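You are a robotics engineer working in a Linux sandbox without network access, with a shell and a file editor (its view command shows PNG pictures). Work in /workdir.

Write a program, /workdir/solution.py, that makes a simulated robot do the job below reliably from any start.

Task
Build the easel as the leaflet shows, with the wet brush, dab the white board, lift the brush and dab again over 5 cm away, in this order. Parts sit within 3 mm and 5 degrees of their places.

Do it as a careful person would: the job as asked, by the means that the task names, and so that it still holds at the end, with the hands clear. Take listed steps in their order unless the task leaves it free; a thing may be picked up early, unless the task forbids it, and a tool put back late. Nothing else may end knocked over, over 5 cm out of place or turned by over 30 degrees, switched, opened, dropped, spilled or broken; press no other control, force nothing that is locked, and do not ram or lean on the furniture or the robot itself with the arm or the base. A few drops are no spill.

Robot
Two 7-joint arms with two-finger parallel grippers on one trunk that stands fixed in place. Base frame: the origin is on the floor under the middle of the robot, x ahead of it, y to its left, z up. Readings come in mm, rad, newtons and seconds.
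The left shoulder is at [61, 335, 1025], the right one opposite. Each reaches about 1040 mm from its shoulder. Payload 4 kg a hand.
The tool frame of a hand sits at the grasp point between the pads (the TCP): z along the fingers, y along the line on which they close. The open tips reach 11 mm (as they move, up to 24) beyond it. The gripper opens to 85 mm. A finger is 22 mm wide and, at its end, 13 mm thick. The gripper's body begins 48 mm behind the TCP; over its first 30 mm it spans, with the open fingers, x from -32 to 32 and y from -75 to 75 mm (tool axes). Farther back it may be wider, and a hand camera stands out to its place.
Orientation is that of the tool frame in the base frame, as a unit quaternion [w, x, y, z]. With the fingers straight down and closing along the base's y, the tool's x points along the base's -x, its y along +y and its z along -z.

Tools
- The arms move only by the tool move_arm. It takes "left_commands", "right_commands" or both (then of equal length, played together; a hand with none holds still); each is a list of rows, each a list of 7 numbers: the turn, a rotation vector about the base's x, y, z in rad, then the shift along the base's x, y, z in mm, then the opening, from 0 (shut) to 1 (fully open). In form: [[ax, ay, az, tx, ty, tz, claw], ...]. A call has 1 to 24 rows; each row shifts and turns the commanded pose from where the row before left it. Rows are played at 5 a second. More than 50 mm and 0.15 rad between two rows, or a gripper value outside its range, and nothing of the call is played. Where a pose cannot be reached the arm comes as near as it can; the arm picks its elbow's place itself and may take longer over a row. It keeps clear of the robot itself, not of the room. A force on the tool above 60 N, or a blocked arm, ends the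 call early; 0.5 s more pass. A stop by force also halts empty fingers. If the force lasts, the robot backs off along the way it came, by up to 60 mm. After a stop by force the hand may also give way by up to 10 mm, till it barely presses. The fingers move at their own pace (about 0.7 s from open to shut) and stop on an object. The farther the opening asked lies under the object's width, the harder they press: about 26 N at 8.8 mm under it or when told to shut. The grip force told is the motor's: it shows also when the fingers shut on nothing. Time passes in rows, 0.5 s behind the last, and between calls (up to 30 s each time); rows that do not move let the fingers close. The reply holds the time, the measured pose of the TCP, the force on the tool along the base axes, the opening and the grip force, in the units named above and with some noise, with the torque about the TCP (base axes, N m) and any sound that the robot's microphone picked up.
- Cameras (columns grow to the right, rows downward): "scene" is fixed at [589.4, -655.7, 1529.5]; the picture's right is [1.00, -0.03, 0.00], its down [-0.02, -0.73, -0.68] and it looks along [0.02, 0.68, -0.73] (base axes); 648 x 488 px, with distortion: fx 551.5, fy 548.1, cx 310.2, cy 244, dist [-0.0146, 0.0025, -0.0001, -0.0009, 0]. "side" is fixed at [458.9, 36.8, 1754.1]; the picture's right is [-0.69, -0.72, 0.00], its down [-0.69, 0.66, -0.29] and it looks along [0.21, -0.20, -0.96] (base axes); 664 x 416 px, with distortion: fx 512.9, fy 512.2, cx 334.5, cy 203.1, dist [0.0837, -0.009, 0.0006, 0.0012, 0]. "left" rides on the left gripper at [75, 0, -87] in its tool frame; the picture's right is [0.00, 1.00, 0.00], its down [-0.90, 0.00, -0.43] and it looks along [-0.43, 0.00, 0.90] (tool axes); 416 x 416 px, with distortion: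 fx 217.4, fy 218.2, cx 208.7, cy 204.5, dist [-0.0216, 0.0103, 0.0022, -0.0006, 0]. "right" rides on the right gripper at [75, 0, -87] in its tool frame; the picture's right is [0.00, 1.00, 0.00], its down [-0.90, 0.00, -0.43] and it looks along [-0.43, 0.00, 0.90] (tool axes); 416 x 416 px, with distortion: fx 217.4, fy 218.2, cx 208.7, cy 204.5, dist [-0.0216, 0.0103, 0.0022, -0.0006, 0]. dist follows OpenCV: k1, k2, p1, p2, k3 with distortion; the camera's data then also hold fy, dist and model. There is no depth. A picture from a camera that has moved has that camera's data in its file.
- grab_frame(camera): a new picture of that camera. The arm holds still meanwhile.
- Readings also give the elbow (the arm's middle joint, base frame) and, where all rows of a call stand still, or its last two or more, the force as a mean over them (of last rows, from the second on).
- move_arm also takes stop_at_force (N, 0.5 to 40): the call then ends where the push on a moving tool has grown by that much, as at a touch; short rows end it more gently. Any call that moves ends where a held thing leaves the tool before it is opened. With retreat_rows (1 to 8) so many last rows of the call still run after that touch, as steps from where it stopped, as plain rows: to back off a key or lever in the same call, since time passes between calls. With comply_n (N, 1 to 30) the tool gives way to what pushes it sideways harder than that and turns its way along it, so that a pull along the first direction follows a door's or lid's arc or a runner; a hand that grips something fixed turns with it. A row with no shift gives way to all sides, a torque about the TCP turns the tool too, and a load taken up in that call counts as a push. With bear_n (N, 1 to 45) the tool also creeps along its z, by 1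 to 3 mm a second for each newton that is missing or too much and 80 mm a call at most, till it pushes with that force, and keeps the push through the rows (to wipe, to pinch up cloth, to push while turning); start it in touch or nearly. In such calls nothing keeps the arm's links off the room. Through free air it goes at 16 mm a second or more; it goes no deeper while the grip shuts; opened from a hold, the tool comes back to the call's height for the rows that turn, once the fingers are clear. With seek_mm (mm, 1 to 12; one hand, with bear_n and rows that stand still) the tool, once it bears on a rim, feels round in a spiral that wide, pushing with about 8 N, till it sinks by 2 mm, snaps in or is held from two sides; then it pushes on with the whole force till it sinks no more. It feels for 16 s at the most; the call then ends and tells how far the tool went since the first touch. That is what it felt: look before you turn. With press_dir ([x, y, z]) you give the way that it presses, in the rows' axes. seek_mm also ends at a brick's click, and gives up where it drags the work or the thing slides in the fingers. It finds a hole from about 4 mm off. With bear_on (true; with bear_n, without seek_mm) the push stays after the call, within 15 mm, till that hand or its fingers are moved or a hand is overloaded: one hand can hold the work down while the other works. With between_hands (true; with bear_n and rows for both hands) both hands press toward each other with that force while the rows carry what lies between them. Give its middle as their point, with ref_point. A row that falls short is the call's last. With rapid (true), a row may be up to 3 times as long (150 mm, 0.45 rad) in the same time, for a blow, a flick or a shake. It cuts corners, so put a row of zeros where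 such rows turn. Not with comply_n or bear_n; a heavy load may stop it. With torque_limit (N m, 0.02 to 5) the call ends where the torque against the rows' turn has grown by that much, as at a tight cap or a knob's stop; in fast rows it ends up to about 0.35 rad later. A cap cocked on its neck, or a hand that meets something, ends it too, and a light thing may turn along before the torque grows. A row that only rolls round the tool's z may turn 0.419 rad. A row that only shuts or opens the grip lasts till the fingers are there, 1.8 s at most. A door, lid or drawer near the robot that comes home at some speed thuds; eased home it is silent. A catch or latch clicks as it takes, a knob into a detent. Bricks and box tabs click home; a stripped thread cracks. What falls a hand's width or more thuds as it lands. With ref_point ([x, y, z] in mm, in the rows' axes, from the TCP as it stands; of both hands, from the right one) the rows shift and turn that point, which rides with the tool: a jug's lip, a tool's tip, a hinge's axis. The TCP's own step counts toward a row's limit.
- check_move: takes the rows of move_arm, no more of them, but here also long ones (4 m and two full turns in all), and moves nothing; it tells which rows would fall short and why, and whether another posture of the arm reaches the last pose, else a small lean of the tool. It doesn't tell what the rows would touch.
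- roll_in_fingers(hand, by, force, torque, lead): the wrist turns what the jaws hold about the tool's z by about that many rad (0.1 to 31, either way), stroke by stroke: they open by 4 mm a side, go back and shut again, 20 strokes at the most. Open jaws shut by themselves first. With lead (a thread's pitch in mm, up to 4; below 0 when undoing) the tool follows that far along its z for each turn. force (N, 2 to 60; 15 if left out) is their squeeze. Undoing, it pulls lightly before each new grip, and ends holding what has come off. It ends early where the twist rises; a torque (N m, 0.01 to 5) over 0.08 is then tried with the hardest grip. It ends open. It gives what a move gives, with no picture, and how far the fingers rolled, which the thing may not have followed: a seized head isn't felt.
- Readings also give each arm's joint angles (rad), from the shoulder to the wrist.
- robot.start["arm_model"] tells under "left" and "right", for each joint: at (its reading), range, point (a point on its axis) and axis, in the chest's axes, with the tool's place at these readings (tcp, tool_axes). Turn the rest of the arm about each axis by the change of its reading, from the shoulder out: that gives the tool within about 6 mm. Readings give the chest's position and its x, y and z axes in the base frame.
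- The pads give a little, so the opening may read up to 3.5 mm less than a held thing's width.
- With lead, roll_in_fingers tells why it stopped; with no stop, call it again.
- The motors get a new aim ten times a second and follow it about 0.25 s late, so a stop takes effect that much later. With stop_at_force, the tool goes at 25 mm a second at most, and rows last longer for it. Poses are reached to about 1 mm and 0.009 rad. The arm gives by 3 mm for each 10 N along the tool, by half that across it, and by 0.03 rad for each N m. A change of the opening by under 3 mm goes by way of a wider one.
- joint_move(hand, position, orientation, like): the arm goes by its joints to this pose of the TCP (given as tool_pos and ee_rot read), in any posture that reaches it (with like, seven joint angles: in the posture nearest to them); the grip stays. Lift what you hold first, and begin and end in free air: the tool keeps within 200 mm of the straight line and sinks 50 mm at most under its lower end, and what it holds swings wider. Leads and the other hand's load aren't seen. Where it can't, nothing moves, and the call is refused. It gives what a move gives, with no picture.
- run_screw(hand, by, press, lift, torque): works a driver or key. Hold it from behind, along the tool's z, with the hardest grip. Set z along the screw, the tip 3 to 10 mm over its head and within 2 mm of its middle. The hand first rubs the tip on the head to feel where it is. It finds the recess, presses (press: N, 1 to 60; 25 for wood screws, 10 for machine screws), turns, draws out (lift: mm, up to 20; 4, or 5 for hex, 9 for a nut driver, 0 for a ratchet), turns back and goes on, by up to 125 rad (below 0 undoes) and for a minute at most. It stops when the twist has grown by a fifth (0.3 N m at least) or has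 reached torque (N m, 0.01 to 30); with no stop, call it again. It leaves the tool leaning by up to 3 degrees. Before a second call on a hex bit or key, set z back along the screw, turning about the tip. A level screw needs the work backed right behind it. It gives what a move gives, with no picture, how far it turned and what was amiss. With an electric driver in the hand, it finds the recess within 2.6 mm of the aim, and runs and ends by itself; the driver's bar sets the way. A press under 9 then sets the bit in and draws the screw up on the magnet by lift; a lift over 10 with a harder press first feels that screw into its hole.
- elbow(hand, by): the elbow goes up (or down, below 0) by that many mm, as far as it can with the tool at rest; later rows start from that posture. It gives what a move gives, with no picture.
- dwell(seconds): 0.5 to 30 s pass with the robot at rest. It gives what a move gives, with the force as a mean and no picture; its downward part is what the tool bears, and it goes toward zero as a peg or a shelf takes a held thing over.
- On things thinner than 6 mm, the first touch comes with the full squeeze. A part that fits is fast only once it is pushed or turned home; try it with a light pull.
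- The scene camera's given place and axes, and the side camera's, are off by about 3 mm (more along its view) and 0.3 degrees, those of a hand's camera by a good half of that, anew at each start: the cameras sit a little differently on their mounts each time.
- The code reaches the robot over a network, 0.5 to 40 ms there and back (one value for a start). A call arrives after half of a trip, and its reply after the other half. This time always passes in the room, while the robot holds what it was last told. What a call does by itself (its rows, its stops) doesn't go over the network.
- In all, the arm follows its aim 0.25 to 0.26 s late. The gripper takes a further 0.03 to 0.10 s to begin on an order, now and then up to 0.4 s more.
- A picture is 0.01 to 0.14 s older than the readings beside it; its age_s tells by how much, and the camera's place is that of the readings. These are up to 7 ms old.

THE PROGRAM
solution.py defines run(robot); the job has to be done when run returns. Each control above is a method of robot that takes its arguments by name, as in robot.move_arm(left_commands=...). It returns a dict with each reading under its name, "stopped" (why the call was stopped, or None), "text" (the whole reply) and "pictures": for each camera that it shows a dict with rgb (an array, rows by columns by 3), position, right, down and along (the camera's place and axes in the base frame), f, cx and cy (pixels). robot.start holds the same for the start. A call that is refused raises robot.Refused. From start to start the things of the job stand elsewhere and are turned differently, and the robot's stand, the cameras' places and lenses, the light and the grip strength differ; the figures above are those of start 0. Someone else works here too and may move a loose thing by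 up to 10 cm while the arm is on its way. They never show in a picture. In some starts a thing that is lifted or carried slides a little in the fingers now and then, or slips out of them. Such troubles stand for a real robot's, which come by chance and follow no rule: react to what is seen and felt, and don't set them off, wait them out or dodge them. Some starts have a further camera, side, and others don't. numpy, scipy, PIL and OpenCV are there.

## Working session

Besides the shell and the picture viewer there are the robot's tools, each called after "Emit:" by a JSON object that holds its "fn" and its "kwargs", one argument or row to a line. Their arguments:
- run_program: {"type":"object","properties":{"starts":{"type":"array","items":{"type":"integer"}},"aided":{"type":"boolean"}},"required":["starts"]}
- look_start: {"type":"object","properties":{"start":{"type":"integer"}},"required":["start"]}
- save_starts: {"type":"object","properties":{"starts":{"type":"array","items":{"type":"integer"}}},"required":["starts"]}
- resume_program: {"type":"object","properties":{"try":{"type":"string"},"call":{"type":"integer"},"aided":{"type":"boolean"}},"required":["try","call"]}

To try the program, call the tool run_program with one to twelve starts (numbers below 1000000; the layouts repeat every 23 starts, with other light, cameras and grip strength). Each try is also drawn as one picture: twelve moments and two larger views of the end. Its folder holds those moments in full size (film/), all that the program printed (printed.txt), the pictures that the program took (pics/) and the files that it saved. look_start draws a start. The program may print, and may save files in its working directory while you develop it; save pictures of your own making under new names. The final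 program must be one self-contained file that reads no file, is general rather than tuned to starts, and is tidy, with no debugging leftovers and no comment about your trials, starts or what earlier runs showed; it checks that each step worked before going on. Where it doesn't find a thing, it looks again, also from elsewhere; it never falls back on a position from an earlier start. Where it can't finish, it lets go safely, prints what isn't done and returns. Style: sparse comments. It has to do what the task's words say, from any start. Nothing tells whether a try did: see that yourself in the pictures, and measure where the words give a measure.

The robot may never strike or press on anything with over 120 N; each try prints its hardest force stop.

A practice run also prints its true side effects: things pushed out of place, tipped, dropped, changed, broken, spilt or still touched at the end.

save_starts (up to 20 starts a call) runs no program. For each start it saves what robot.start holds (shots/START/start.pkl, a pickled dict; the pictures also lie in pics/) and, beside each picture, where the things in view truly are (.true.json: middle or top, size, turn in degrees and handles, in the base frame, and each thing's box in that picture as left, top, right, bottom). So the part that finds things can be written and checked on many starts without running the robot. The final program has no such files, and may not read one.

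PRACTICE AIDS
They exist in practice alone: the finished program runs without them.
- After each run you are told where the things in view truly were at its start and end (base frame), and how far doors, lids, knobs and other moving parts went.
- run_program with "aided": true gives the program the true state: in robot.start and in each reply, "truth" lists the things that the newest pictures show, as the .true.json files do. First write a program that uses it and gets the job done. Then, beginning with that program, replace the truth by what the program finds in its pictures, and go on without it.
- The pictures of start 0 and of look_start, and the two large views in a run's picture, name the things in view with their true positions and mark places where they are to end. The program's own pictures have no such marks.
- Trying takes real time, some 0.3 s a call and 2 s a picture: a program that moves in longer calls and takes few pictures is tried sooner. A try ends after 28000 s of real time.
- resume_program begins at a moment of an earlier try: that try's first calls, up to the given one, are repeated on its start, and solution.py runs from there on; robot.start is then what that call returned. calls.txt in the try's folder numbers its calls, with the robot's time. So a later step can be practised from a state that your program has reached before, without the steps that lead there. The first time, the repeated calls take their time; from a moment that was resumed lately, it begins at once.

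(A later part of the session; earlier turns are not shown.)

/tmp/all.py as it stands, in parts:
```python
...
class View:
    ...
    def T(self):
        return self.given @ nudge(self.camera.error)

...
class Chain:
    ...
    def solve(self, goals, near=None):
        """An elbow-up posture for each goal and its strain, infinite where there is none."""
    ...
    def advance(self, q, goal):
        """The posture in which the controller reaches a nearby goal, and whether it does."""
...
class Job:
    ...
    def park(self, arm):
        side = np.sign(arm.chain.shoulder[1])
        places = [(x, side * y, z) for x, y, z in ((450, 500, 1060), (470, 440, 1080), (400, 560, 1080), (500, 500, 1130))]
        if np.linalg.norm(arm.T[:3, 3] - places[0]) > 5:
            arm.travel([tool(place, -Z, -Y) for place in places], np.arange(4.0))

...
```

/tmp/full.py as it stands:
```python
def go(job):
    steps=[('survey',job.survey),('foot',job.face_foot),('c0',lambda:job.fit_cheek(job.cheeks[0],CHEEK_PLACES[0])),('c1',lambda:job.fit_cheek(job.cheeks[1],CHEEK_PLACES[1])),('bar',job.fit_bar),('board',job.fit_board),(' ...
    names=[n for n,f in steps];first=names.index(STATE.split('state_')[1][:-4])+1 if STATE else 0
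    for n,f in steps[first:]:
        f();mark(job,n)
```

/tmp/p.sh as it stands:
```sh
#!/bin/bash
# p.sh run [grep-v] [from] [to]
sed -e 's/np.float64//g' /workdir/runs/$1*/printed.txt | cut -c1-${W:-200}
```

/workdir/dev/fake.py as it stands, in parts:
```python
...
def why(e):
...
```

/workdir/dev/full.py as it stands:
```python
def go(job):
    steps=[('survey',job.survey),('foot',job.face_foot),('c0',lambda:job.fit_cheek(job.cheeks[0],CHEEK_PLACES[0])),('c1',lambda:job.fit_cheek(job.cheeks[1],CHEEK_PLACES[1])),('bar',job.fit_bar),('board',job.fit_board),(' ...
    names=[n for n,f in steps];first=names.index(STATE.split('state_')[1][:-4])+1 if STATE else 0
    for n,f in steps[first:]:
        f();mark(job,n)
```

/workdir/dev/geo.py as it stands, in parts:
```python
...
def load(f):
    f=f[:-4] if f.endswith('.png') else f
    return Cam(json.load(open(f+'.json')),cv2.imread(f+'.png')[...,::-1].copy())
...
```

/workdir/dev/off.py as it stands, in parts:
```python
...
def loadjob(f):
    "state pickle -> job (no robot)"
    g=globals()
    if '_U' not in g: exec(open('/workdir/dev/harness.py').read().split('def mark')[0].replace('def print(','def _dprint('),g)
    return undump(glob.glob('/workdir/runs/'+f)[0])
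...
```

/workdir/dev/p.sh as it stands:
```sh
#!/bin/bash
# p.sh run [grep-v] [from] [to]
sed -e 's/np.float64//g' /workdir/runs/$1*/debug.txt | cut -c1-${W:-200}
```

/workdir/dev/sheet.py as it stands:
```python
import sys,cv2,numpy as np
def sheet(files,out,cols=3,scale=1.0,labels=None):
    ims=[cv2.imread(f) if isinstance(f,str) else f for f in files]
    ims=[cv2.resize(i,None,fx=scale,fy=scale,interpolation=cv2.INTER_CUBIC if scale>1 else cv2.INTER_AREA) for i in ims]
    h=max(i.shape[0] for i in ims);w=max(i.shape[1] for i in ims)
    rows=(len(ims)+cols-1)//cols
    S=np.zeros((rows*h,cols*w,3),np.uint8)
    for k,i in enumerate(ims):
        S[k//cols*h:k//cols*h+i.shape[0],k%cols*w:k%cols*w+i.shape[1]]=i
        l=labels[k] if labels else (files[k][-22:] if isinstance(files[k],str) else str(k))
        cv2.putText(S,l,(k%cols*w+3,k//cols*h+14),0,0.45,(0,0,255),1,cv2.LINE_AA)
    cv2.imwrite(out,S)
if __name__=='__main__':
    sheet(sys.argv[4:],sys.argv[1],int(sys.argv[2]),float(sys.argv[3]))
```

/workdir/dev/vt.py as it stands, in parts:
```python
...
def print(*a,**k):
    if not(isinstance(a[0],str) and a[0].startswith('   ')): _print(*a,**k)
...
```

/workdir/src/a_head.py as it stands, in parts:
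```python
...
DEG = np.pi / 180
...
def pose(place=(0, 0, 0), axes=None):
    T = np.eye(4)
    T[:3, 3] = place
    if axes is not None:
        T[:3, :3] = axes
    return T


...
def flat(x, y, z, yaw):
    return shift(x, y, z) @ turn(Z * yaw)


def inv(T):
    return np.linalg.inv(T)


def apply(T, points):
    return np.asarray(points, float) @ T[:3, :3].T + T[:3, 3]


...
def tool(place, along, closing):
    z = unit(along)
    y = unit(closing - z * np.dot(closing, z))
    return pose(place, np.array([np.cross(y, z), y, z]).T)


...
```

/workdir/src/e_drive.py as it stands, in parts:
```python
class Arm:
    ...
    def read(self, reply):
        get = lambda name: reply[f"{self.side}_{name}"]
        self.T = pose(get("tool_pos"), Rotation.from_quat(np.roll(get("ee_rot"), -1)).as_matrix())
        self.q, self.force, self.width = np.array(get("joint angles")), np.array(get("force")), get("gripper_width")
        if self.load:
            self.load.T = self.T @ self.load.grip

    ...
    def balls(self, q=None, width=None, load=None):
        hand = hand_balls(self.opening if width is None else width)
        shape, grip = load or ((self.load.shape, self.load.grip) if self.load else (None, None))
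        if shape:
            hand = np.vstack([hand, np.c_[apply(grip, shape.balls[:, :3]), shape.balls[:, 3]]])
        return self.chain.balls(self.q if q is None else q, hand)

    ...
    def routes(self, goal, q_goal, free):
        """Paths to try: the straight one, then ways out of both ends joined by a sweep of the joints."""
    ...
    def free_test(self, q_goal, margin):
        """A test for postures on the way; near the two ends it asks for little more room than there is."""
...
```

View /workdir/runs/032_start13/film.png

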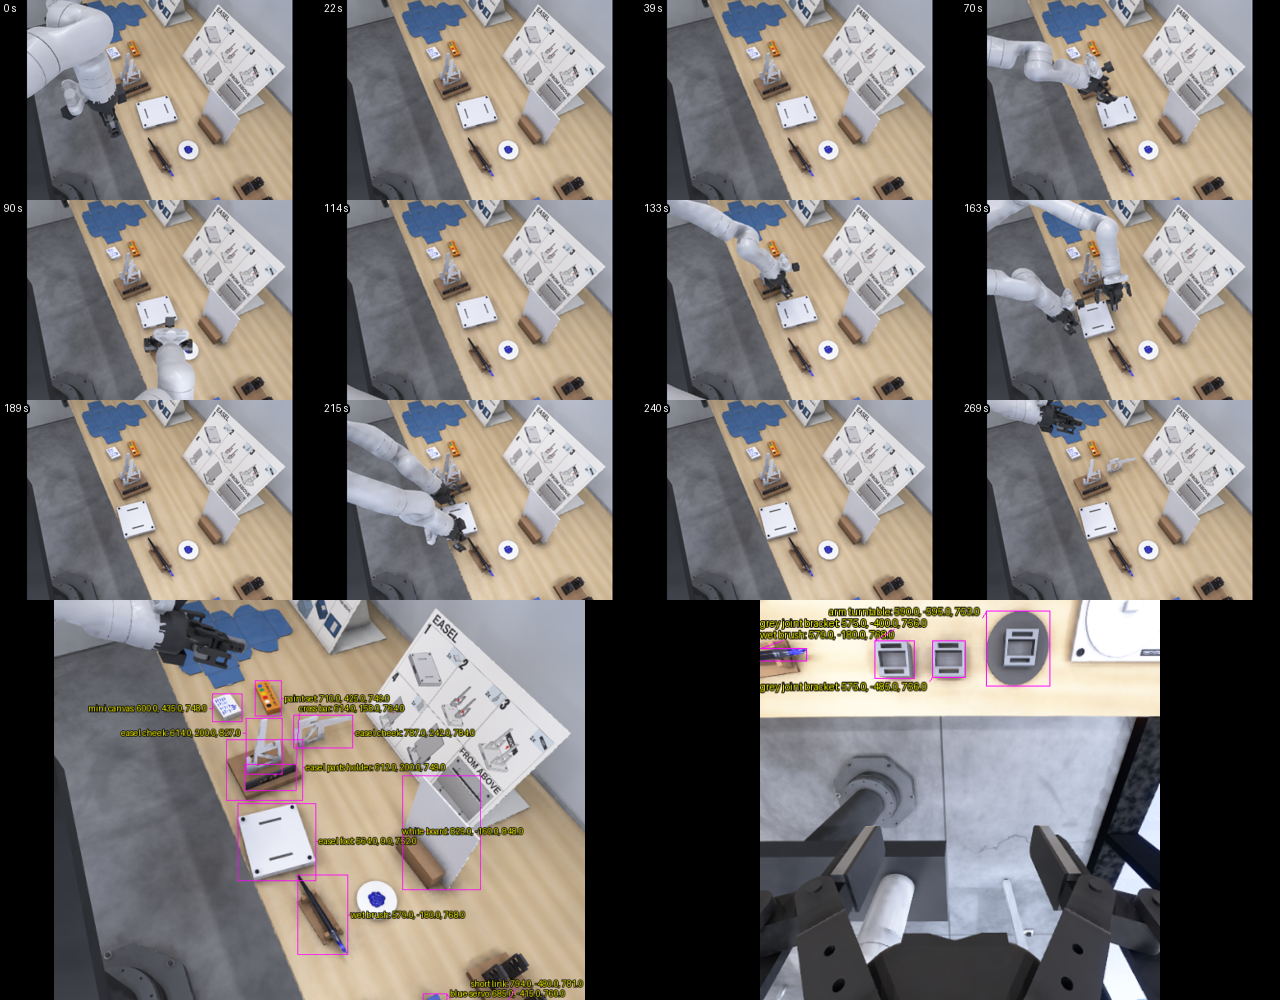

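```bash
cd /workdir; sed -i 's/f();mark/job.attempt(f);mark/' dev/full.py; W=150 dev/p.sh 032_start13 | grep -v "part \|squeeze" | head -24; cat > dev/path.py <<'EOF'
# path.py RUN from to : hand poses and calls
exec(open('/workdir/dev/off.py').read())
log=pickle.load(open(glob.glob(f'/workdir/runs/{sys.argv[1]}*')[0]+'/log.pkl','rb'));a,b=int(sys.argv[2]),int(sys.argv[3]);full=len(sys.argv)>4
def TT(r,s): return pose(r[s+'_tool_pos'],Rotation.from_quat(np.roll(r[s+'_ee_rot'],-1)).as_matrix())
R=None
for i,(n,k,r) in enumerate(log):
    if a<=i<=b:
        if n=='grab_frame': print(i,n,k,[(t['name'],t['centre'],t['yaw'],t['tilt']) for t in r.get('truth',[]) if full and sys.argv[4] in t['name']])
        else:
            for s in('left','right'):
                if s+'_commands' in k or k.get('hand')==s:
                    rows=np.array(k.get(s+'_commands',[[0]*7]));T=TT(r,s)
                    print(i,n,s,len(rows),{x:y for x,y in k.items() if 'commands' not in x},'t',r['t'],T[:3,3].round(),'z',T[:3,2].round(2),'w',r[s+'_gripper_width'],'F',r[s+'_force'],str(r['stopped'])[:70])
                    if full and len(rows)>6: print((TT(R,s)[:3,3]+np.cumsum(rows[:,3:6],0))[::2].round().astype(int).T)
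    if 'left_tool_pos' in r: R=r
EOF
python dev/path.py 032_start13 104 111 cheek; python dev/path.py 032_start2 126 134 cheek; W=150 dev/p.sh 032_start2 | tail -32 | head -14
```

```text
== survey call 41 t 114 cpu 36 [(0.65, 0.61), (0.66, 0.81), (0.82, 0.66), (0.8, 0.9), [(0.97), (0.88), (0.88), (0.93)], (1, 0.56, 4.7), (-1, 1.06, 4.2
   stayed foot 0.99 [433. 439.] [-0.13 -0.1   0.   -0.02]
   stayed foot 1.0 [773. 774.] [ 5.61 -0.22 -0.   -0.22]
   foot 9 9 [557.06  19.24 739.67 -96.68  -0.     0.  ] [-12.93 -17.37  -0.     0.72  -0.     0.  ]
   stayed foot 0.78 [220. 281.] [-0.27  0.3   0.   -0.2 ]
   stayed foot 1.0 [774. 774.] [ 0.26 -2.62 -0.   -0.41]
   foot 1 1 [563.93   9.1  739.67 -97.33  -0.     0.  ] [ 0.5  -3.09 -0.   -0.65 -0.    0.  ]
== foot call 100 t 240 cpu 52 [(1.0), (0.91), (0.93), (0.94), (1.0), (0.9), (0.93), (0.94), (1.0), (0.9), (0.93), (0.8)]
   slot cheek 0.78 [-0.08  0.31  0.    0.21  0.21  0.12]
   slot cheek 0.8 [-0.04  0.27 -0.04  0.09  0.19  0.08]
   slot cross bar 0.88 [-0.1   0.36 -0.03  0.01 -0.14 -0.58]
   stayed parts tray 0.83 [147. 152. 144. 184. 128. 160.  65.  74.] [ 0.56  0.43 -0.   -0.09]
   hold cheek left 4 0.6 0.0 [ 0.09  0.49 -0.28  2.2  -1.11 -0.38  0.85]
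   slot cheek 0.96 [-0.04  0.38 -0.   -0.01  0.15 -0.02]
   slot cheek 0.78 [ 0.13  0.19  0.02 -0.07  0.18 -0.09]
   slot cross bar 0.91 [-0.1  -0.   -0.01  0.04 -0.02  0.97]
   stayed parts tray 0.89 [ 95. 101. 138. 143. 101. 130.  59.  66.] [-0.64  0.2   0.    0.02]
   approach None [-0.56 -0.18 -0.4  -0.08  0.23  0.25] [ 0.3  0.4 -0.1]
   width 4.9 [-0.4  0.4  0.8]
   lifted None 4.9 [ 0.  -0.7 -0.2]
Traceback (most recent call last):
  File "solution.py", line 1601, in run
    go(job)
    ~~^^^^^
104 grab_frame {'camera': 'left'} [('easel cheek', [612.0, 242.0, 827.0], -88.0, 0), ('easel cheek', [613.0, 200.0, 827.0], -88.0, 0)]
105 move_arm left 16 {} t 251.4 [563. 239. 872.] z [ 0.61  0.03 -0.79] w 13.6 F [0.0, 0.3, -0.5] None
[[519 505 499 507 528 553 563 564]
 [325 332 344 353 348 319 278 239]
 [879 844 822 817 831 858 873 872]]
106 grab_frame {'camera': 'left'} [('easel cheek', [612.0, 242.0, 827.0], -88.0, 0), ('easel cheek', [613.0, 200.0, 827.0], -88.0, 0)]
107 move_arm left 2 {} t 253.2 [572. 240. 861.] z [ 0.6   0.02 -0.8 ] w 13.6 F [0.4, -0.6, 0.5] None
108 move_arm left 4 {'stop_at_force': 5} t 255.8 [599. 242. 825.] z [ 0.61  0.03 -0.79] w 13.6 F [0.3, 0.4, -0.1] None
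109 move_arm left 1 {} t 256.7 [599. 242. 825.] z [ 0.61  0.03 -0.79] w 4.9 F [-0.4, 0.4, 0.8] None
110 move_arm left 3 {'stop_at_force': 15} t 258.6 [598. 241. 855.] z [ 0.61  0.03 -0.79] w 4.9 F [0.0, -0.7, -0.2] None
111 move_arm left 24 {} t 268.7 [ 594.  242. 1077.] z [ 0.86  0.   -0.5 ] w 0.0 F [-0.8, -0.4, -0.2] stopped in row 13 (left hand): the held thing left the tool; the comma
[[ 598  597  596  596  595  594  592  582  561  531  491  438]
 [ 241  241  241  241  241  241  215  169  126   90   65   58]
 [ 875  915  954  994 1034 1074 1078 1045 1009  973  938  924]]
126 move_arm left 12 {} t 281.9 [583. 226. 873.] z [ 0.59 -0.11 -0.8 ] w 14.3 F [-0.5, 0.4, 0.0] None
[[532 524 528 541 559 583]
 [288 277 274 267 250 227]
 [877 847 850 884 896 873]]
127 grab_frame {'camera': 'left'} [('easel cheek', [630.0, 218.0, 827.0], -101.0, 0), ('easel cheek', [622.0, 177.0, 827.0], -101.0, 0)]
128 move_arm left 2 {} t 283.7 [591. 226. 862.] z [ 0.6  -0.12 -0.79] w 14.3 F [-0.3, 0.5, -0.3] None
129 move_arm left 4 {'stop_at_force': 5} t 286.2 [618. 221. 825.] z [ 0.6  -0.12 -0.79] w 14.3 F [-0.1, -0.7, 0.9] None
130 move_arm left 1 {} t 287.4 [618. 221. 825.] z [ 0.6  -0.12 -0.79] w 4.9 F [-0.9, -0.2, 0.0] None
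131 move_arm left 3 {'stop_at_force': 15} t 289.3 [618. 221. 856.] z [ 0.6  -0.12 -0.79] w 4.9 F [0.0, 0.0, -1.1] None
132 move_arm left 24 {} t 298.9 [556.  35. 870.] z [ 0.6  -0.06 -0.8 ] w 5.4 F [0.8, -0.4, 0.3] None
[[ 618  618  617  616  604  583  553  554  555  555  556  557]
 [ 235  263  291  320  269  225  193  164  135  106   77   49]
 [ 870  898  927  955  969  993 1023  995  967  940  912  885]]
133 move_arm left 2 {} t 299.8 [560.  22. 870.] z [ 0.61 -0.05 -0.79] w 5.4 F [-1.4, 4.9, 23.1] None
134 move_arm left 2 {} t 300.7 [561.  22. 869.] z [ 0.62 -0.07 -0.78] w 5.5 F [-2.8, 7.4, 40.3] None
   slot cheek 0.97 [ 0.13  0.3  -0.   -0.11 -0.01 -0.11]
   slot cheek 0.79 [ 0.3   0.38  0.08  0.07  0.06 -0.05]
   slot cross bar 0.89 [-0.13  0.11 -0.01  0.02 -0.02  0.48]
   stayed parts tray 0.9 [ 90. 106. 245. 252. 104. 131.  61.  68.] [-0.24  0.11  0.    0.03]
   approach None [-0.72 -0.3   0.46 -0.31 -0.25  0.02] [-0.1 -0.7  0.9]
   width 4.9 [-0.9 -0.2  0. ]
   lifted None 4.9 [ 0.   0.  -1.1]
Traceback (most recent call last):
  File "solution.py", line 1601, in run
    go(job)
    ~~^^^^^
  File "solution.py", line 1609, in go
    f();mark(job,n)
    ~^^
```

```bash
cd /workdir; cat > /tmp/t.py <<'EOF'
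exec(open('/workdir/dev/fake.py').read())
job=loadjob('032_start8/state_end.pkl');w=job.world
a=job.right;print(a.T,a.q,job.left.T,job.left.q,job.left.opening)
a.raise_elbow=lambda:None
try: job.park(a)
except Trouble as e: why(e)
c,r=a.balls();t,s=job.left.balls();D=np.linalg.norm(c[:,None]-t,axis=-1)-r[:,None]-s;print(D.min(),np.unravel_index(D.argmin(),D.shape),D.shape)
EOF
python /tmp/t.py; python dev/path.py 032_start8 160 176 | cut -c1-170
```

```text
[[  0.45  -0.08   0.89 457.3 ]
 [ -0.04  -1.    -0.08 -39.9 ]
 [  0.89  -0.    -0.45 893.3 ]
 [  0.     0.     0.     1.  ]] [ 1.28  0.72  0.12  2.24  1.76  0.98 -2.95] [[ -0.     1.     0.01 588.  ]
 [  1.     0.     0.   -49.1 ]
 [  0.     0.01  -1.   903.8 ]
 [  0.     0.     0.     1.  ]] [ 0.67  0.94  0.14  0.82 -0.11  1.38 -2.14] 16
  here 55 (room 69 ball 1/59 tool [ -5. -50.   4.] near cheek [-14. -97. 140.]) [ 1.28  0.72  0.12  2.24  1.76  0.98 -2.95] 
  goal 157 (room 157 ball 2/59 tool [ 5. 50.  4.] near brush rest [ 59. 310. 315.]) [-0.41  0.28  0.    1.48  0.    1.38  0.41] strain 0.3 tried 4 check None
  ways [array([20, 11,  4]), array([28, 27, 13])] F F F F F F F F F F 
69.8502232830911 (np.int64(2), np.int64(27)) (59, 59)
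160 move_arm right 24 {} t 375.6 [ 132. -234.  912.] z [-0.45 -0.62 -0.65] w 85.3 F [-0.7, 0.1, 0.5] None
161 move_arm right 24 {} t 376.7 [  81. -290.  925.] z [-0.36 -0.81 -0.46] w 85.3 F [-0.1, -0.2, -0.1] None
162 move_arm right 9 {} t 377.5 [  81. -290.  925.] z [-0.36 -0.81 -0.46] w 85.3 F [1.3, -0.5, -0.5] None
163 move_arm right 24 {} t 382.9 [392. -82. 898.] z [ 0.7  -0.13 -0.7 ] w 85.3 F [-1.0, 0.2, -0.1] None
164 move_arm right 6 {} t 384.6 [457. -40. 893.] z [ 0.89 -0.08 -0.45] w 85.3 F [0.3, 0.7, 0.1] None
165 grab_frame {'camera': 'right'} []
166 grab_frame {'camera': 'left'} []
167 move_arm left 4 {} t 386.7 [592. -49. 875.] z [ 0.05  0.01 -1.  ] w 4.8 F [0.2, 0.4, 0.1] None
168 move_arm left 15 {'stop_at_force': 3} t 389.2 [592. -49. 860.] z [ 0.05  0.01 -1.  ] w 4.8 F [0.4, -0.1, 0.5] stopped in row 10 (left hand): the force on the tool cha
169 move_arm left 4 {'bear_n': 3, 'press_dir': [0, 0, -1]} t 390.6 [592. -49. 860.] z [ 0.05  0.   -1.  ] w 4.8 F [0.1, 0.2, 4.2] None
170 move_arm left 4 {'bear_n': 3, 'press_dir': [0, 0, -1]} t 391.9 [591. -50. 860.] z [ 0.06  0.   -1.  ] w 4.8 F [1.2, 1.3, 2.5] None
171 move_arm left 4 {'bear_n': 3, 'press_dir': [0, 0, -1]} t 393.3 [587. -49. 856.] z [ 0.05  0.01 -1.  ] w 4.8 F [-0.1, 0.4, -0.5] None
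172 move_arm left 9 {'bear_n': 7, 'comply_n': 1.5, 'press_dir': [0, 0, -1]} t 395.6 [590. -50. 850.] z [ 0.01  0.   -1.  ] w 4.8 F [0.0, 0.4, 7.6] None
173 move_arm left 1 {} t 397.0 [590. -51. 850.] z [ 0.  0. -1.] w 16.2 F [-0.2, -0.5, 0.1] None
174 move_arm left 5 {} t 398.6 [588. -49. 904.] z [ 0.01  0.   -1.  ] w 16.2 F [-0.5, 0.4, -0.4] None
175 grab_frame {'camera': 'left'} []
176 grab_frame {'camera': 'right'} []
```

View /workdir/runs/032_start8/film.png

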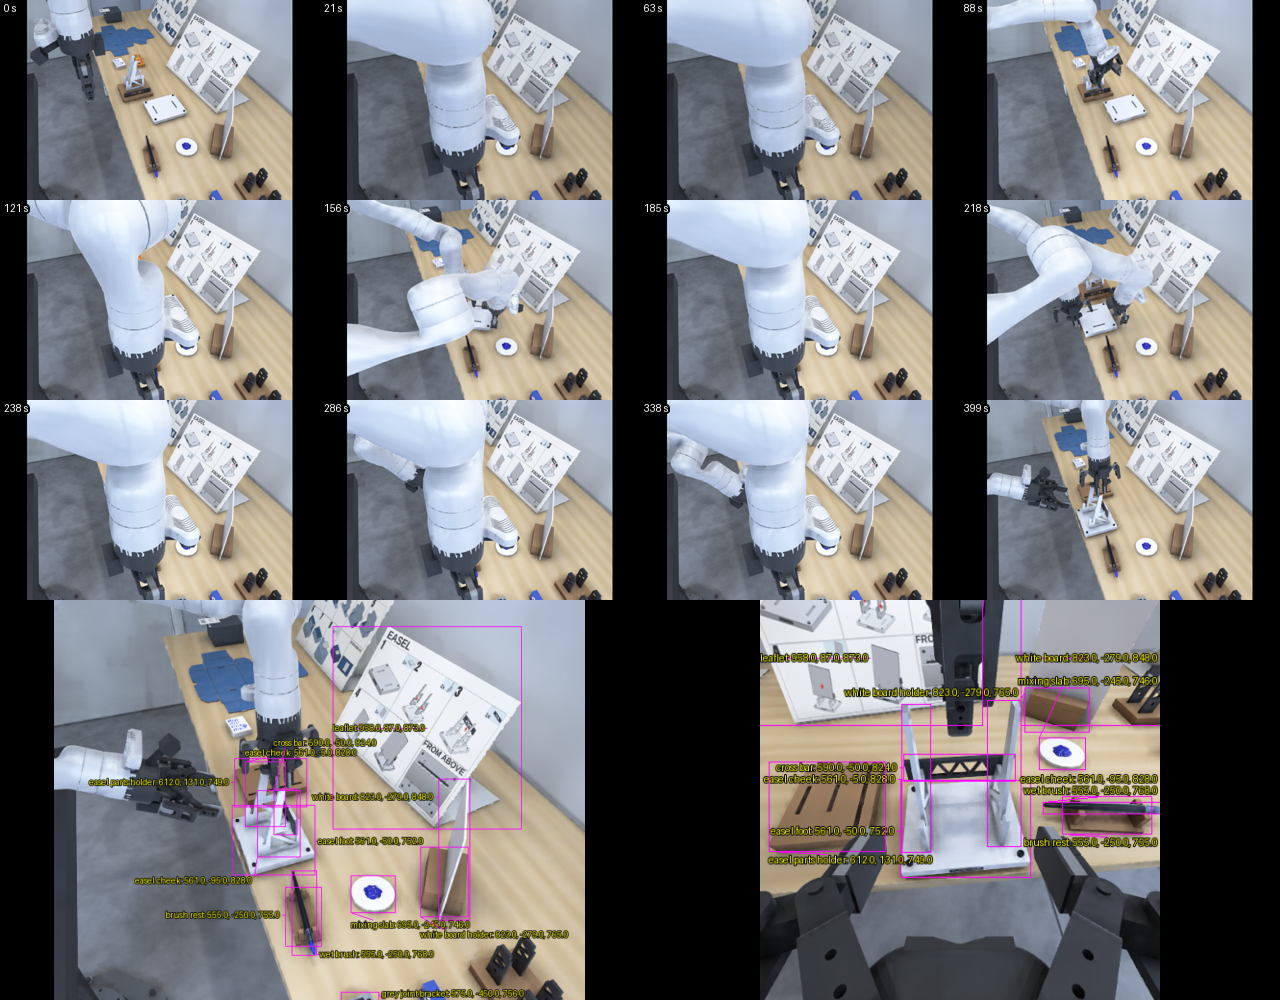

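```bash
cd /workdir; cat > /tmp/t.py <<'EOF'
exec(open('/workdir/dev/fake.py').read())
job=loadjob('032_start8/state_end.pkl');w=job.world
a=job.right;c=a.chain;print(c.low,c.high);print(c.points.round())
goal=tool((450,-500,1060),-Z,-Y);qg=c.solve([goal],a.q)[0][0];free=a.free_test(qg,12)
for p in itertools.islice(a.routes(goal,qg,free),5):
    q=a.q
    for k,g in enumerate(p):
        q,ok=c.advance(q,g)
        if not ok: break
    print(len(p),k,q,g[:3,3].round())
log=pickle.load(open('/workdir/runs/032_start8/log.pkl','rb'))
for i in range(157,165):
    r=log[i][2]
    if 'right_tool_pos' in r: print(i,r['right_joint angles'],r['right_tool_pos'],r['text'][:330] if i in(160,161) else '')
for s in range(40):
    st=pickle.load(open(f'/workdir/shots/{s}/start.pkl','rb'));print(s,[(k,np.round(p['position']).astype(int).tolist()) for k,p in st['pictures'].items() if k in('scene','side')],end=' | ' if s%2==0 else '\n')
EOF
python /tmp/t.py
```

```text
[-3.05 -2.2  -3.05  0.03 -3.05 -2.04 -3.05] [3.05 2.2  3.05 2.53 3.05 2.04 3.05]
[[  60. -330.  896.]
 [  57. -334. 1025.]
 [ 106. -382. 1224.]
 [ 156. -419. 1425.]
 [ 318. -288. 1414.]
 [ 402. -224. 1407.]
 [ 402. -223. 1240.]]
14 4 [ 0.89  0.13  0.3   2.39  1.46  0.38 -1.99] [ 455. -204.  953.]
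28 6 [ 1.2   0.33  0.18  2.46  1.82  0.92 -2.77] [ 455. -141.  988.]
32 6 [ 1.2   0.33  0.18  2.46  1.82  0.92 -2.77] [ 455. -141.  988.]
31 6 [ 1.2   0.33  0.18  2.46  1.82  0.92 -2.77] [ 455. -141.  988.]
36 6 [ 1.2   0.33  0.18  2.46  1.82  0.92 -2.77] [ 455. -141.  988.]
157 [-0.318, 0.278, 0.134, 1.484, -0.038, 1.382, 0.449] [450.0, -500.4, 1060.9] 
158 [-0.318, 0.278, 0.134, 1.484, -0.038, 1.382, 0.449] [450.0, -500.4, 1060.9] 
159 [-0.318, 0.278, 0.134, 1.484, -0.038, 1.382, 0.449] [450.0, -500.4, 1060.8] 
160 [0.674, 0.557, -0.358, 2.126, 0.096, 1.361, -0.367] [131.9, -234.0, 911.6] t: 375.6
left_tool_pos: [600.4, -49.5, 906.2]
left_ee_rot: [0.022, 0.708, 0.706, 0.019]
left_force: [-0.9, 0.0, -0.2]
left_moment: [-0.03, 0.0, 0.0]
left_gripper_width: 4.8
left_grasp_force: 27.9
left_joint angles: [0.686, 0.929, 0.169, 0.843, -0.11, 1.328, -2.131]
left_elbow: [326.1, 121.0, 1277.4]
right_tool_pos: [131.9, -234.
161 [0.84, 0.658, -0.41, 2.265, 0.099, 1.368, -0.443] [80.8, -290.4, 925.3] t: 376.7
left_tool_pos: [600.4, -49.5, 906.2]
left_ee_rot: [0.022, 0.708, 0.706, 0.019]
left_force: [-1.0, -0.2, -0.7]
left_moment: [0.0, 0.01, 0.02]
left_gripper_width: 4.8
left_grasp_force: 28.1
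left_joint angles: [0.686, 0.929, 0.169, 0.843, -0.11, 1.328, -2.131]
left_elbow: [326.1, 121.0, 1277.4]
right_tool_pos: [80.8, -290.
162 [0.838, 0.658, -0.41, 2.265, 0.099, 1.368, -0.442] [81.0, -290.1, 925.2] 
163 [1.206, 0.452, 0.023, 2.278, 1.36, 0.789, -2.262] [392.3, -81.8, 898.5] 
164 [1.286, 0.717, 0.122, 2.234, 1.756, 0.977, -2.946] [457.3, -39.8, 893.3] 
0 [('scene', [589, -656, 1530]), ('side', [459, 37, 1754])] | 1 [('scene', [444, -467, 1610]), ('side', [440, 164, 1773])]
2 [('scene', [903, -482, 1649]), ('side', [119, 951, 1899])] | 3 [('scene', [199, -668, 1381]), ('side', [458, 145, 1829])]
4 [('scene', [192, 678, 1696]), ('side', [275, -172, 2232])] | 5 [('scene', [179, 1029, 1886]), ('side', [311, 363, 1857])]
6 [('scene', [462, -514, 1649]), ('side', [386, 150, 1797])] | 7 [('scene', [-90, -347, 1497]), ('side', [316, 560, 2203])]
8 [('scene', [394, -709, 1460]), ('side', [374, -76, 1765])] | 9 [('scene', [373, 682, 1435]), ('side', [501, -120, 1834])]
10 [('scene', [430, 615, 1453]), ('side', [484, 57, 1761])] | 11 [('scene', [363, 918, 1565]), ('side', [365, 224, 1906])]
12 [('scene', [322, -628, 1422]), ('side', [358, 218, 1751])] | 13 [('scene', [422, -462, 1605]), ('side', [467, 275, 1720])]
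14 [('scene', [438, -436, 1543]), ('side', [207, 160, 2044])] | 15 [('scene', [424, -644, 1545]), ('side', [471, -2, 1784])]
16 [('scene', [400, -660, 1915]), ('side', [393, 260, 1756])] | 17 [('scene', [495, -647, 1591]), ('side', [346, 72, 1908])]
18 [('scene', [308, -709, 1493]), ('side', [305, -378, 2112])] | 19 [('scene', [1032, 461, 1638]), ('side', [312, -707, 1167])]
20 [('scene', [408, 521, 1610]), ('side', [415, -62, 1765])] | 21 [('scene', [286, 735, 1719]), ('side', [112, 209, 2206])]
22 [('scene', [591, 724, 1468]), ('side', [380, 63, 1809])] | 23 [('scene', [478, -721, 1431]), ('side', [503, -16, 1771])]
24 [('scene', [348, 904, 1645]), ('side', [250, 177, 1882])] | 25 [('scene', [1068, 182, 1665]), ('side', [336, 669, 1951])]
26 [('scene', [311, 759, 1700]), ('side', [229, 169, 1852])] | 27 [('scene', [546, 609, 1614]), ('side', [347, 106, 2168])]
28 [('scene', [358, -598, 1495]), ('side', [248, 120, 1743])] | 29 [('scene', [471, -504, 1659]), ('side', [393, 249, 1776])]
30 [('scene', [673, 789, 1370]), ('side', [356, 80, 1791])] | 31 [('scene', [201, 875, 1587]), ('side', [329, -439, 2052])]
32 [('scene', [440, 908, 1757]), ('side', [424, 91, 1813])] | 33 [('scene', [577, -681, 1447]), ('side', [468, -3, 1762])]
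34 [('scene', [400, 1240, 1746]), ('side', [159, 364, 2196])] | 35 [('scene', [460, 706, 1477]), ('side', [364, 45, 1774])]
36 [('scene', [317, -940, 1593]), ('side', [527, -140, 1762])] | 37 [('scene', [432, 664, 1530]), ('side', [482, 48, 1761])]
38 [('scene', [422, -574, 1604]), ('side', [280, -120, 2098])] | 39 [('scene', [351, -620, 1929]), ('side', [400, 12, 1784])]
```

```bash
cd /workdir; cat > dev/fin.py <<'EOF'
# true end poses of the parts in the foot's frame: fin.py RUN...
exec(open('/workdir/dev/off.py').read())
for d in [d for run in sys.argv[1:] for d in sorted(glob.glob(f"/workdir/runs/{run}*"))]:
    log=pickle.load(open(d+'/log.pkl','rb'));L={}
    for c,k,r in log:
        tr={}
        for t in r.get('truth',[]): tr.setdefault(t['name'],[]).append(t)
        if 'easel foot' in tr and 'white board' in tr and 'cross bar' in tr and len(tr.get('easel cheek',[]))==2: L=tr
    if not L: continue
    f=L['easel foot'][0];F=flat(*f['centre'][:2],740,f['yaw']*DEG)
    print(d.split('/')[-1],*[f"{n[-5:]} {apply(inv(F),t['centre']).round(1)} {t['yaw']-f['yaw']:.0f} {t['tilt']}" for n in('easel cheek','cross bar','white board') for t in L[n]])
EOF
python dev/fin.py 031 032; for s in 3 5 7 9 10 11 12; do echo $s; grep -A14 "hold board" runs/032_start$s/debug.txt | grep -c xxx >/dev/null; sed -n '/hold board/,/== board/p' runs/032_start$s/debug.txt | grep "hold\|load\|down\|verify" | cut -c1-130; done
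```

```text
031_start0 cheek [-46.2   1.3  88. ] 0 0 cheek [45.3  1.6 88. ] 1 0 s bar [-0.3 30.1 84. ] 0 0 board [  1.2  -0.7 148. ] 0 75
031_start1 cheek [-44.6   2.1  88. ] -1 0 cheek [45.9  0.4 88. ] -1 1 s bar [ 1.4 29.7 84. ] 0 0 board [  1.2  -0.7 148. ] -1 75
031_start2 cheek [ 42. 213.  87.] -114 0 cheek [ 25.  174.9  87. ] -114 0 s bar [  7.  136.9  24. ] -24 0 board [ 132.7 -189.7  108. ] -107 90
031_start3 cheek [-45.4   0.5  88. ] 0 0 cheek [45.3  0.5 88. ] 0 0 s bar [-150.1   57.1   24. ] 100 0 board [133.1 253.1 108. ] -21 90
031_start4 cheek [-44.9   1.2  88. ] 1 0 cheek [45.4  1.9 88. ] 1 0 s bar [-0.3 30.4 84. ] 0 0 board [ -1.   -0.2 148. ] 0 75
031_start5 cheek [-45.1   0.6  88. ] 0 0 cheek [44.7  1.3 88. ] 0 0 s bar [-0.2 29.6 84. ] 0 0 board [ -2.9  -0.6 148. ] 0 75
032_start10 cheek [-45.3   0.8  88. ] 0 0 cheek [44.9  1.1 88. ] 1 0 s bar [-0.7 29.6 84. ] 0 0 board [ -1.7  -1.4 148. ] 0 74
032_start11 cheek [-45.9   1.8  88. ] 0 0 cheek [45.2  2.1 88. ] 0 0 s bar [-0.7 30.3 84. ] 0 0 board [  0.   0. 148.] 0 75
032_start12 cheek [-44.7   1.   88. ] -1 0 cheek [45.5  0.1 88. ] -1 0 s bar [ 1.4 29.6 84. ] 0 0 board [  0.3  -2.  148. ] -1 75
032_start13 cheek [-261.8  188.4   44. ] 12 90 cheek [-196.1   22.9   87. ] 10 0 s bar [-154.5   28.8   24. ] 100 0 board [130.5 285.9 108. ] 13 90
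032_start2 cheek [-46.8   5.1 100. ] 0 2 cheek [-207.1   37.6   87. ] -5 0 s bar [-166.2   31.8   24. ] 85 0 board [101.7 257.  108. ] 2 90
032_start3 cheek [-44.5   1.6  88. ] -1 0 cheek [45.3  0.5 88. ] 0 0 s bar [ 0.3 30.3 84. ] 0 0 board [  1.1  -0.9 148. ] -1 75
032_start5 cheek [-44.9   1.2  88. ] -1 0 cheek [45.5  0.9 88. ] 0 0 s bar [ 0.9 29.6 84. ] 0 0 board [ -0.8  -1.2 148. ] 0 75
032_start7 cheek [-46.3   1.   88. ] 0 1 cheek [45.1  0.9 88. ] 0 0 s bar [-0.6 30.1 84. ] 0 0 board [  0.1  -1.  148. ] 0 75
032_start8 cheek [-45.   0.  88.] 0 0 cheek [45.  0. 88.] 0 0 s bar [ 0. 29. 84.] 180 0 board [229. 262. 108.] -36 90
032_start9 cheek [-44.4   2.1  88. ] 0 0 cheek [46.1  1.  88. ] 0 0 s bar [ 0.4 30.1 84. ] 0 0 board [  2.1  -0.8 148. ] 0 75
3
   hold board right 29 0.2 0.0 [-0.19  0.97  0.07  1.21 -1.12  1.05 -1.19]
   stayed board holder 0.77 [139. 143.  64. 100.] [ 1.42  0.68 -0.   -0.13]
   load board 0.78 [ 0.02  0.46  0.88 -0.03 -0.03  0.04] [116. 143.  26.  39.]
   down True [-1.34 -0.76  0.57  0.06  0.2  -0.07] [ 0.  -0.2  0.1]
   verify board 0.85 [-1.11 -0.18 -0.01  0.23  0.    0.59]
5
   hold board right 63 2.4 -11.0 [-0.25  1.15 -0.15  0.51 -0.65  1.5  -1.52]
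   stayed board holder 0.64 [119. 128.  65. 128.] [ 0.08 -0.03 -0.   -0.27]
   load board 0.68 [ -0.06 -15.93  -5.17  -0.04  -6.59  -0.05] [106. 165.  47.  60.]
   down True [-1.85 -0.75  8.7   0.05  0.71 -0.01] [ 1.5 -0.2  1.4]
   load board 0.65 [  0.09 -10.04  -3.78   0.01  -4.03   0.03] [100. 164.  47.  64.]
   down True [-1.24  0.47  2.58  0.06  0.12  0.13] [ 1.4 -0.5  1.2]
   verify board 0.63 [ 0.11  0.35  1.97 -0.13 -0.21  0.24]
7
   hold board right 72 1.3 -4.0 [-0.4   1.13 -0.78  0.47  0.11  1.45  1.23]
   stayed board holder 0.69 [100. 110.  76. 125.] [ 0.46  0.3  -0.   -0.18]
   load board 0.79 [ 0.09 -9.49 -2.75  0.15 -2.72 -0.  ] [129. 168.  65.  77.]
   down True [-1.53 -0.22  1.06  0.13 -0.15  0.09] [-0.6 -0.4 -0.4]
   verify board 0.8 [-1.42  0.06  0.49 -0.11 -0.05  0.63]
9
   hold board right 41 3.7 -20.0 [-0.37  1.2  -0.29  0.71 -0.65  1.22 -1.44]
   stayed board holder 0.7 [111. 112.  63. 110.] [-0.1  -0.46 -0.   -0.54]
   load board 0.67 [ 0.18  3.47  0.99  0.11  0.08 -0.01] [ 87. 127.  25.  40.]
   down True [-1.7  -0.84  1.38 -0.28 -0.01  0.08] [0.5 0.5 1. ]
   verify board 0.68 [-0.82 -0.75  1.53  0.09 -0.25  0.26]
10
   hold board right 70 0.6 0.0 [-0.35  1.06 -0.42  0.5  -0.23  1.51  1.42]
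   stayed board holder 0.9 [ 83. 113. 121. 125.] [ 1.68 -0.21 -0.   -0.11]
   load board 0.8 [ 0.1  -7.9  -2.28  0.21 -2.77  0.04] [121. 166.  74.  77.]
   down True [-1.13  2.14  0.76  0.18  0.19 -0.02] [ 0.7 -0.5 -0.5]
   verify board 0.87 [-0.59  0.46  0.16 -0.41  0.02  0.4 ]
11
   hold board right 56 0.4 0.0 [-0.5   1.08 -0.55  0.78 -0.32  1.24  1.52]
   stayed board holder 0.79 [113. 128. 118. 156.] [ 1.01 -0.16 -0.   -0.  ]
   load board 0.7 [ 0.13  0.1   0.87  0.05 -0.09  0.09] [109. 144.  42.  72.]
   down True [-1.77 -0.62  0.49  0.16 -0.08 -0.17] [ 1.1 -0.4  0.4]
   verify board 0.91 [-1.28 -0.28  0.36  0.21 -0.05  0.66]
12
   hold board left 29 0.5 0.0 [ 0.14  1.13 -0.45  0.92 -0.35  0.48  1.03]
   stayed board holder 0.71 [ 87. 130. 111. 154.] [-0.06 -1.13 -0.    0.13]
   load board 0.75 [ 0.1  -0.31  0.11 -0.06  0.4  -0.02] [101. 125.   7.  19.]
   down True [-1.39  0.99  1.14  0.04 -0.01 -0.09] [ 0.8 -0.2  0.5]
   verify board 0.83 [-1.42  0.43  0.97  0.02  0.11  0.6 ]
```

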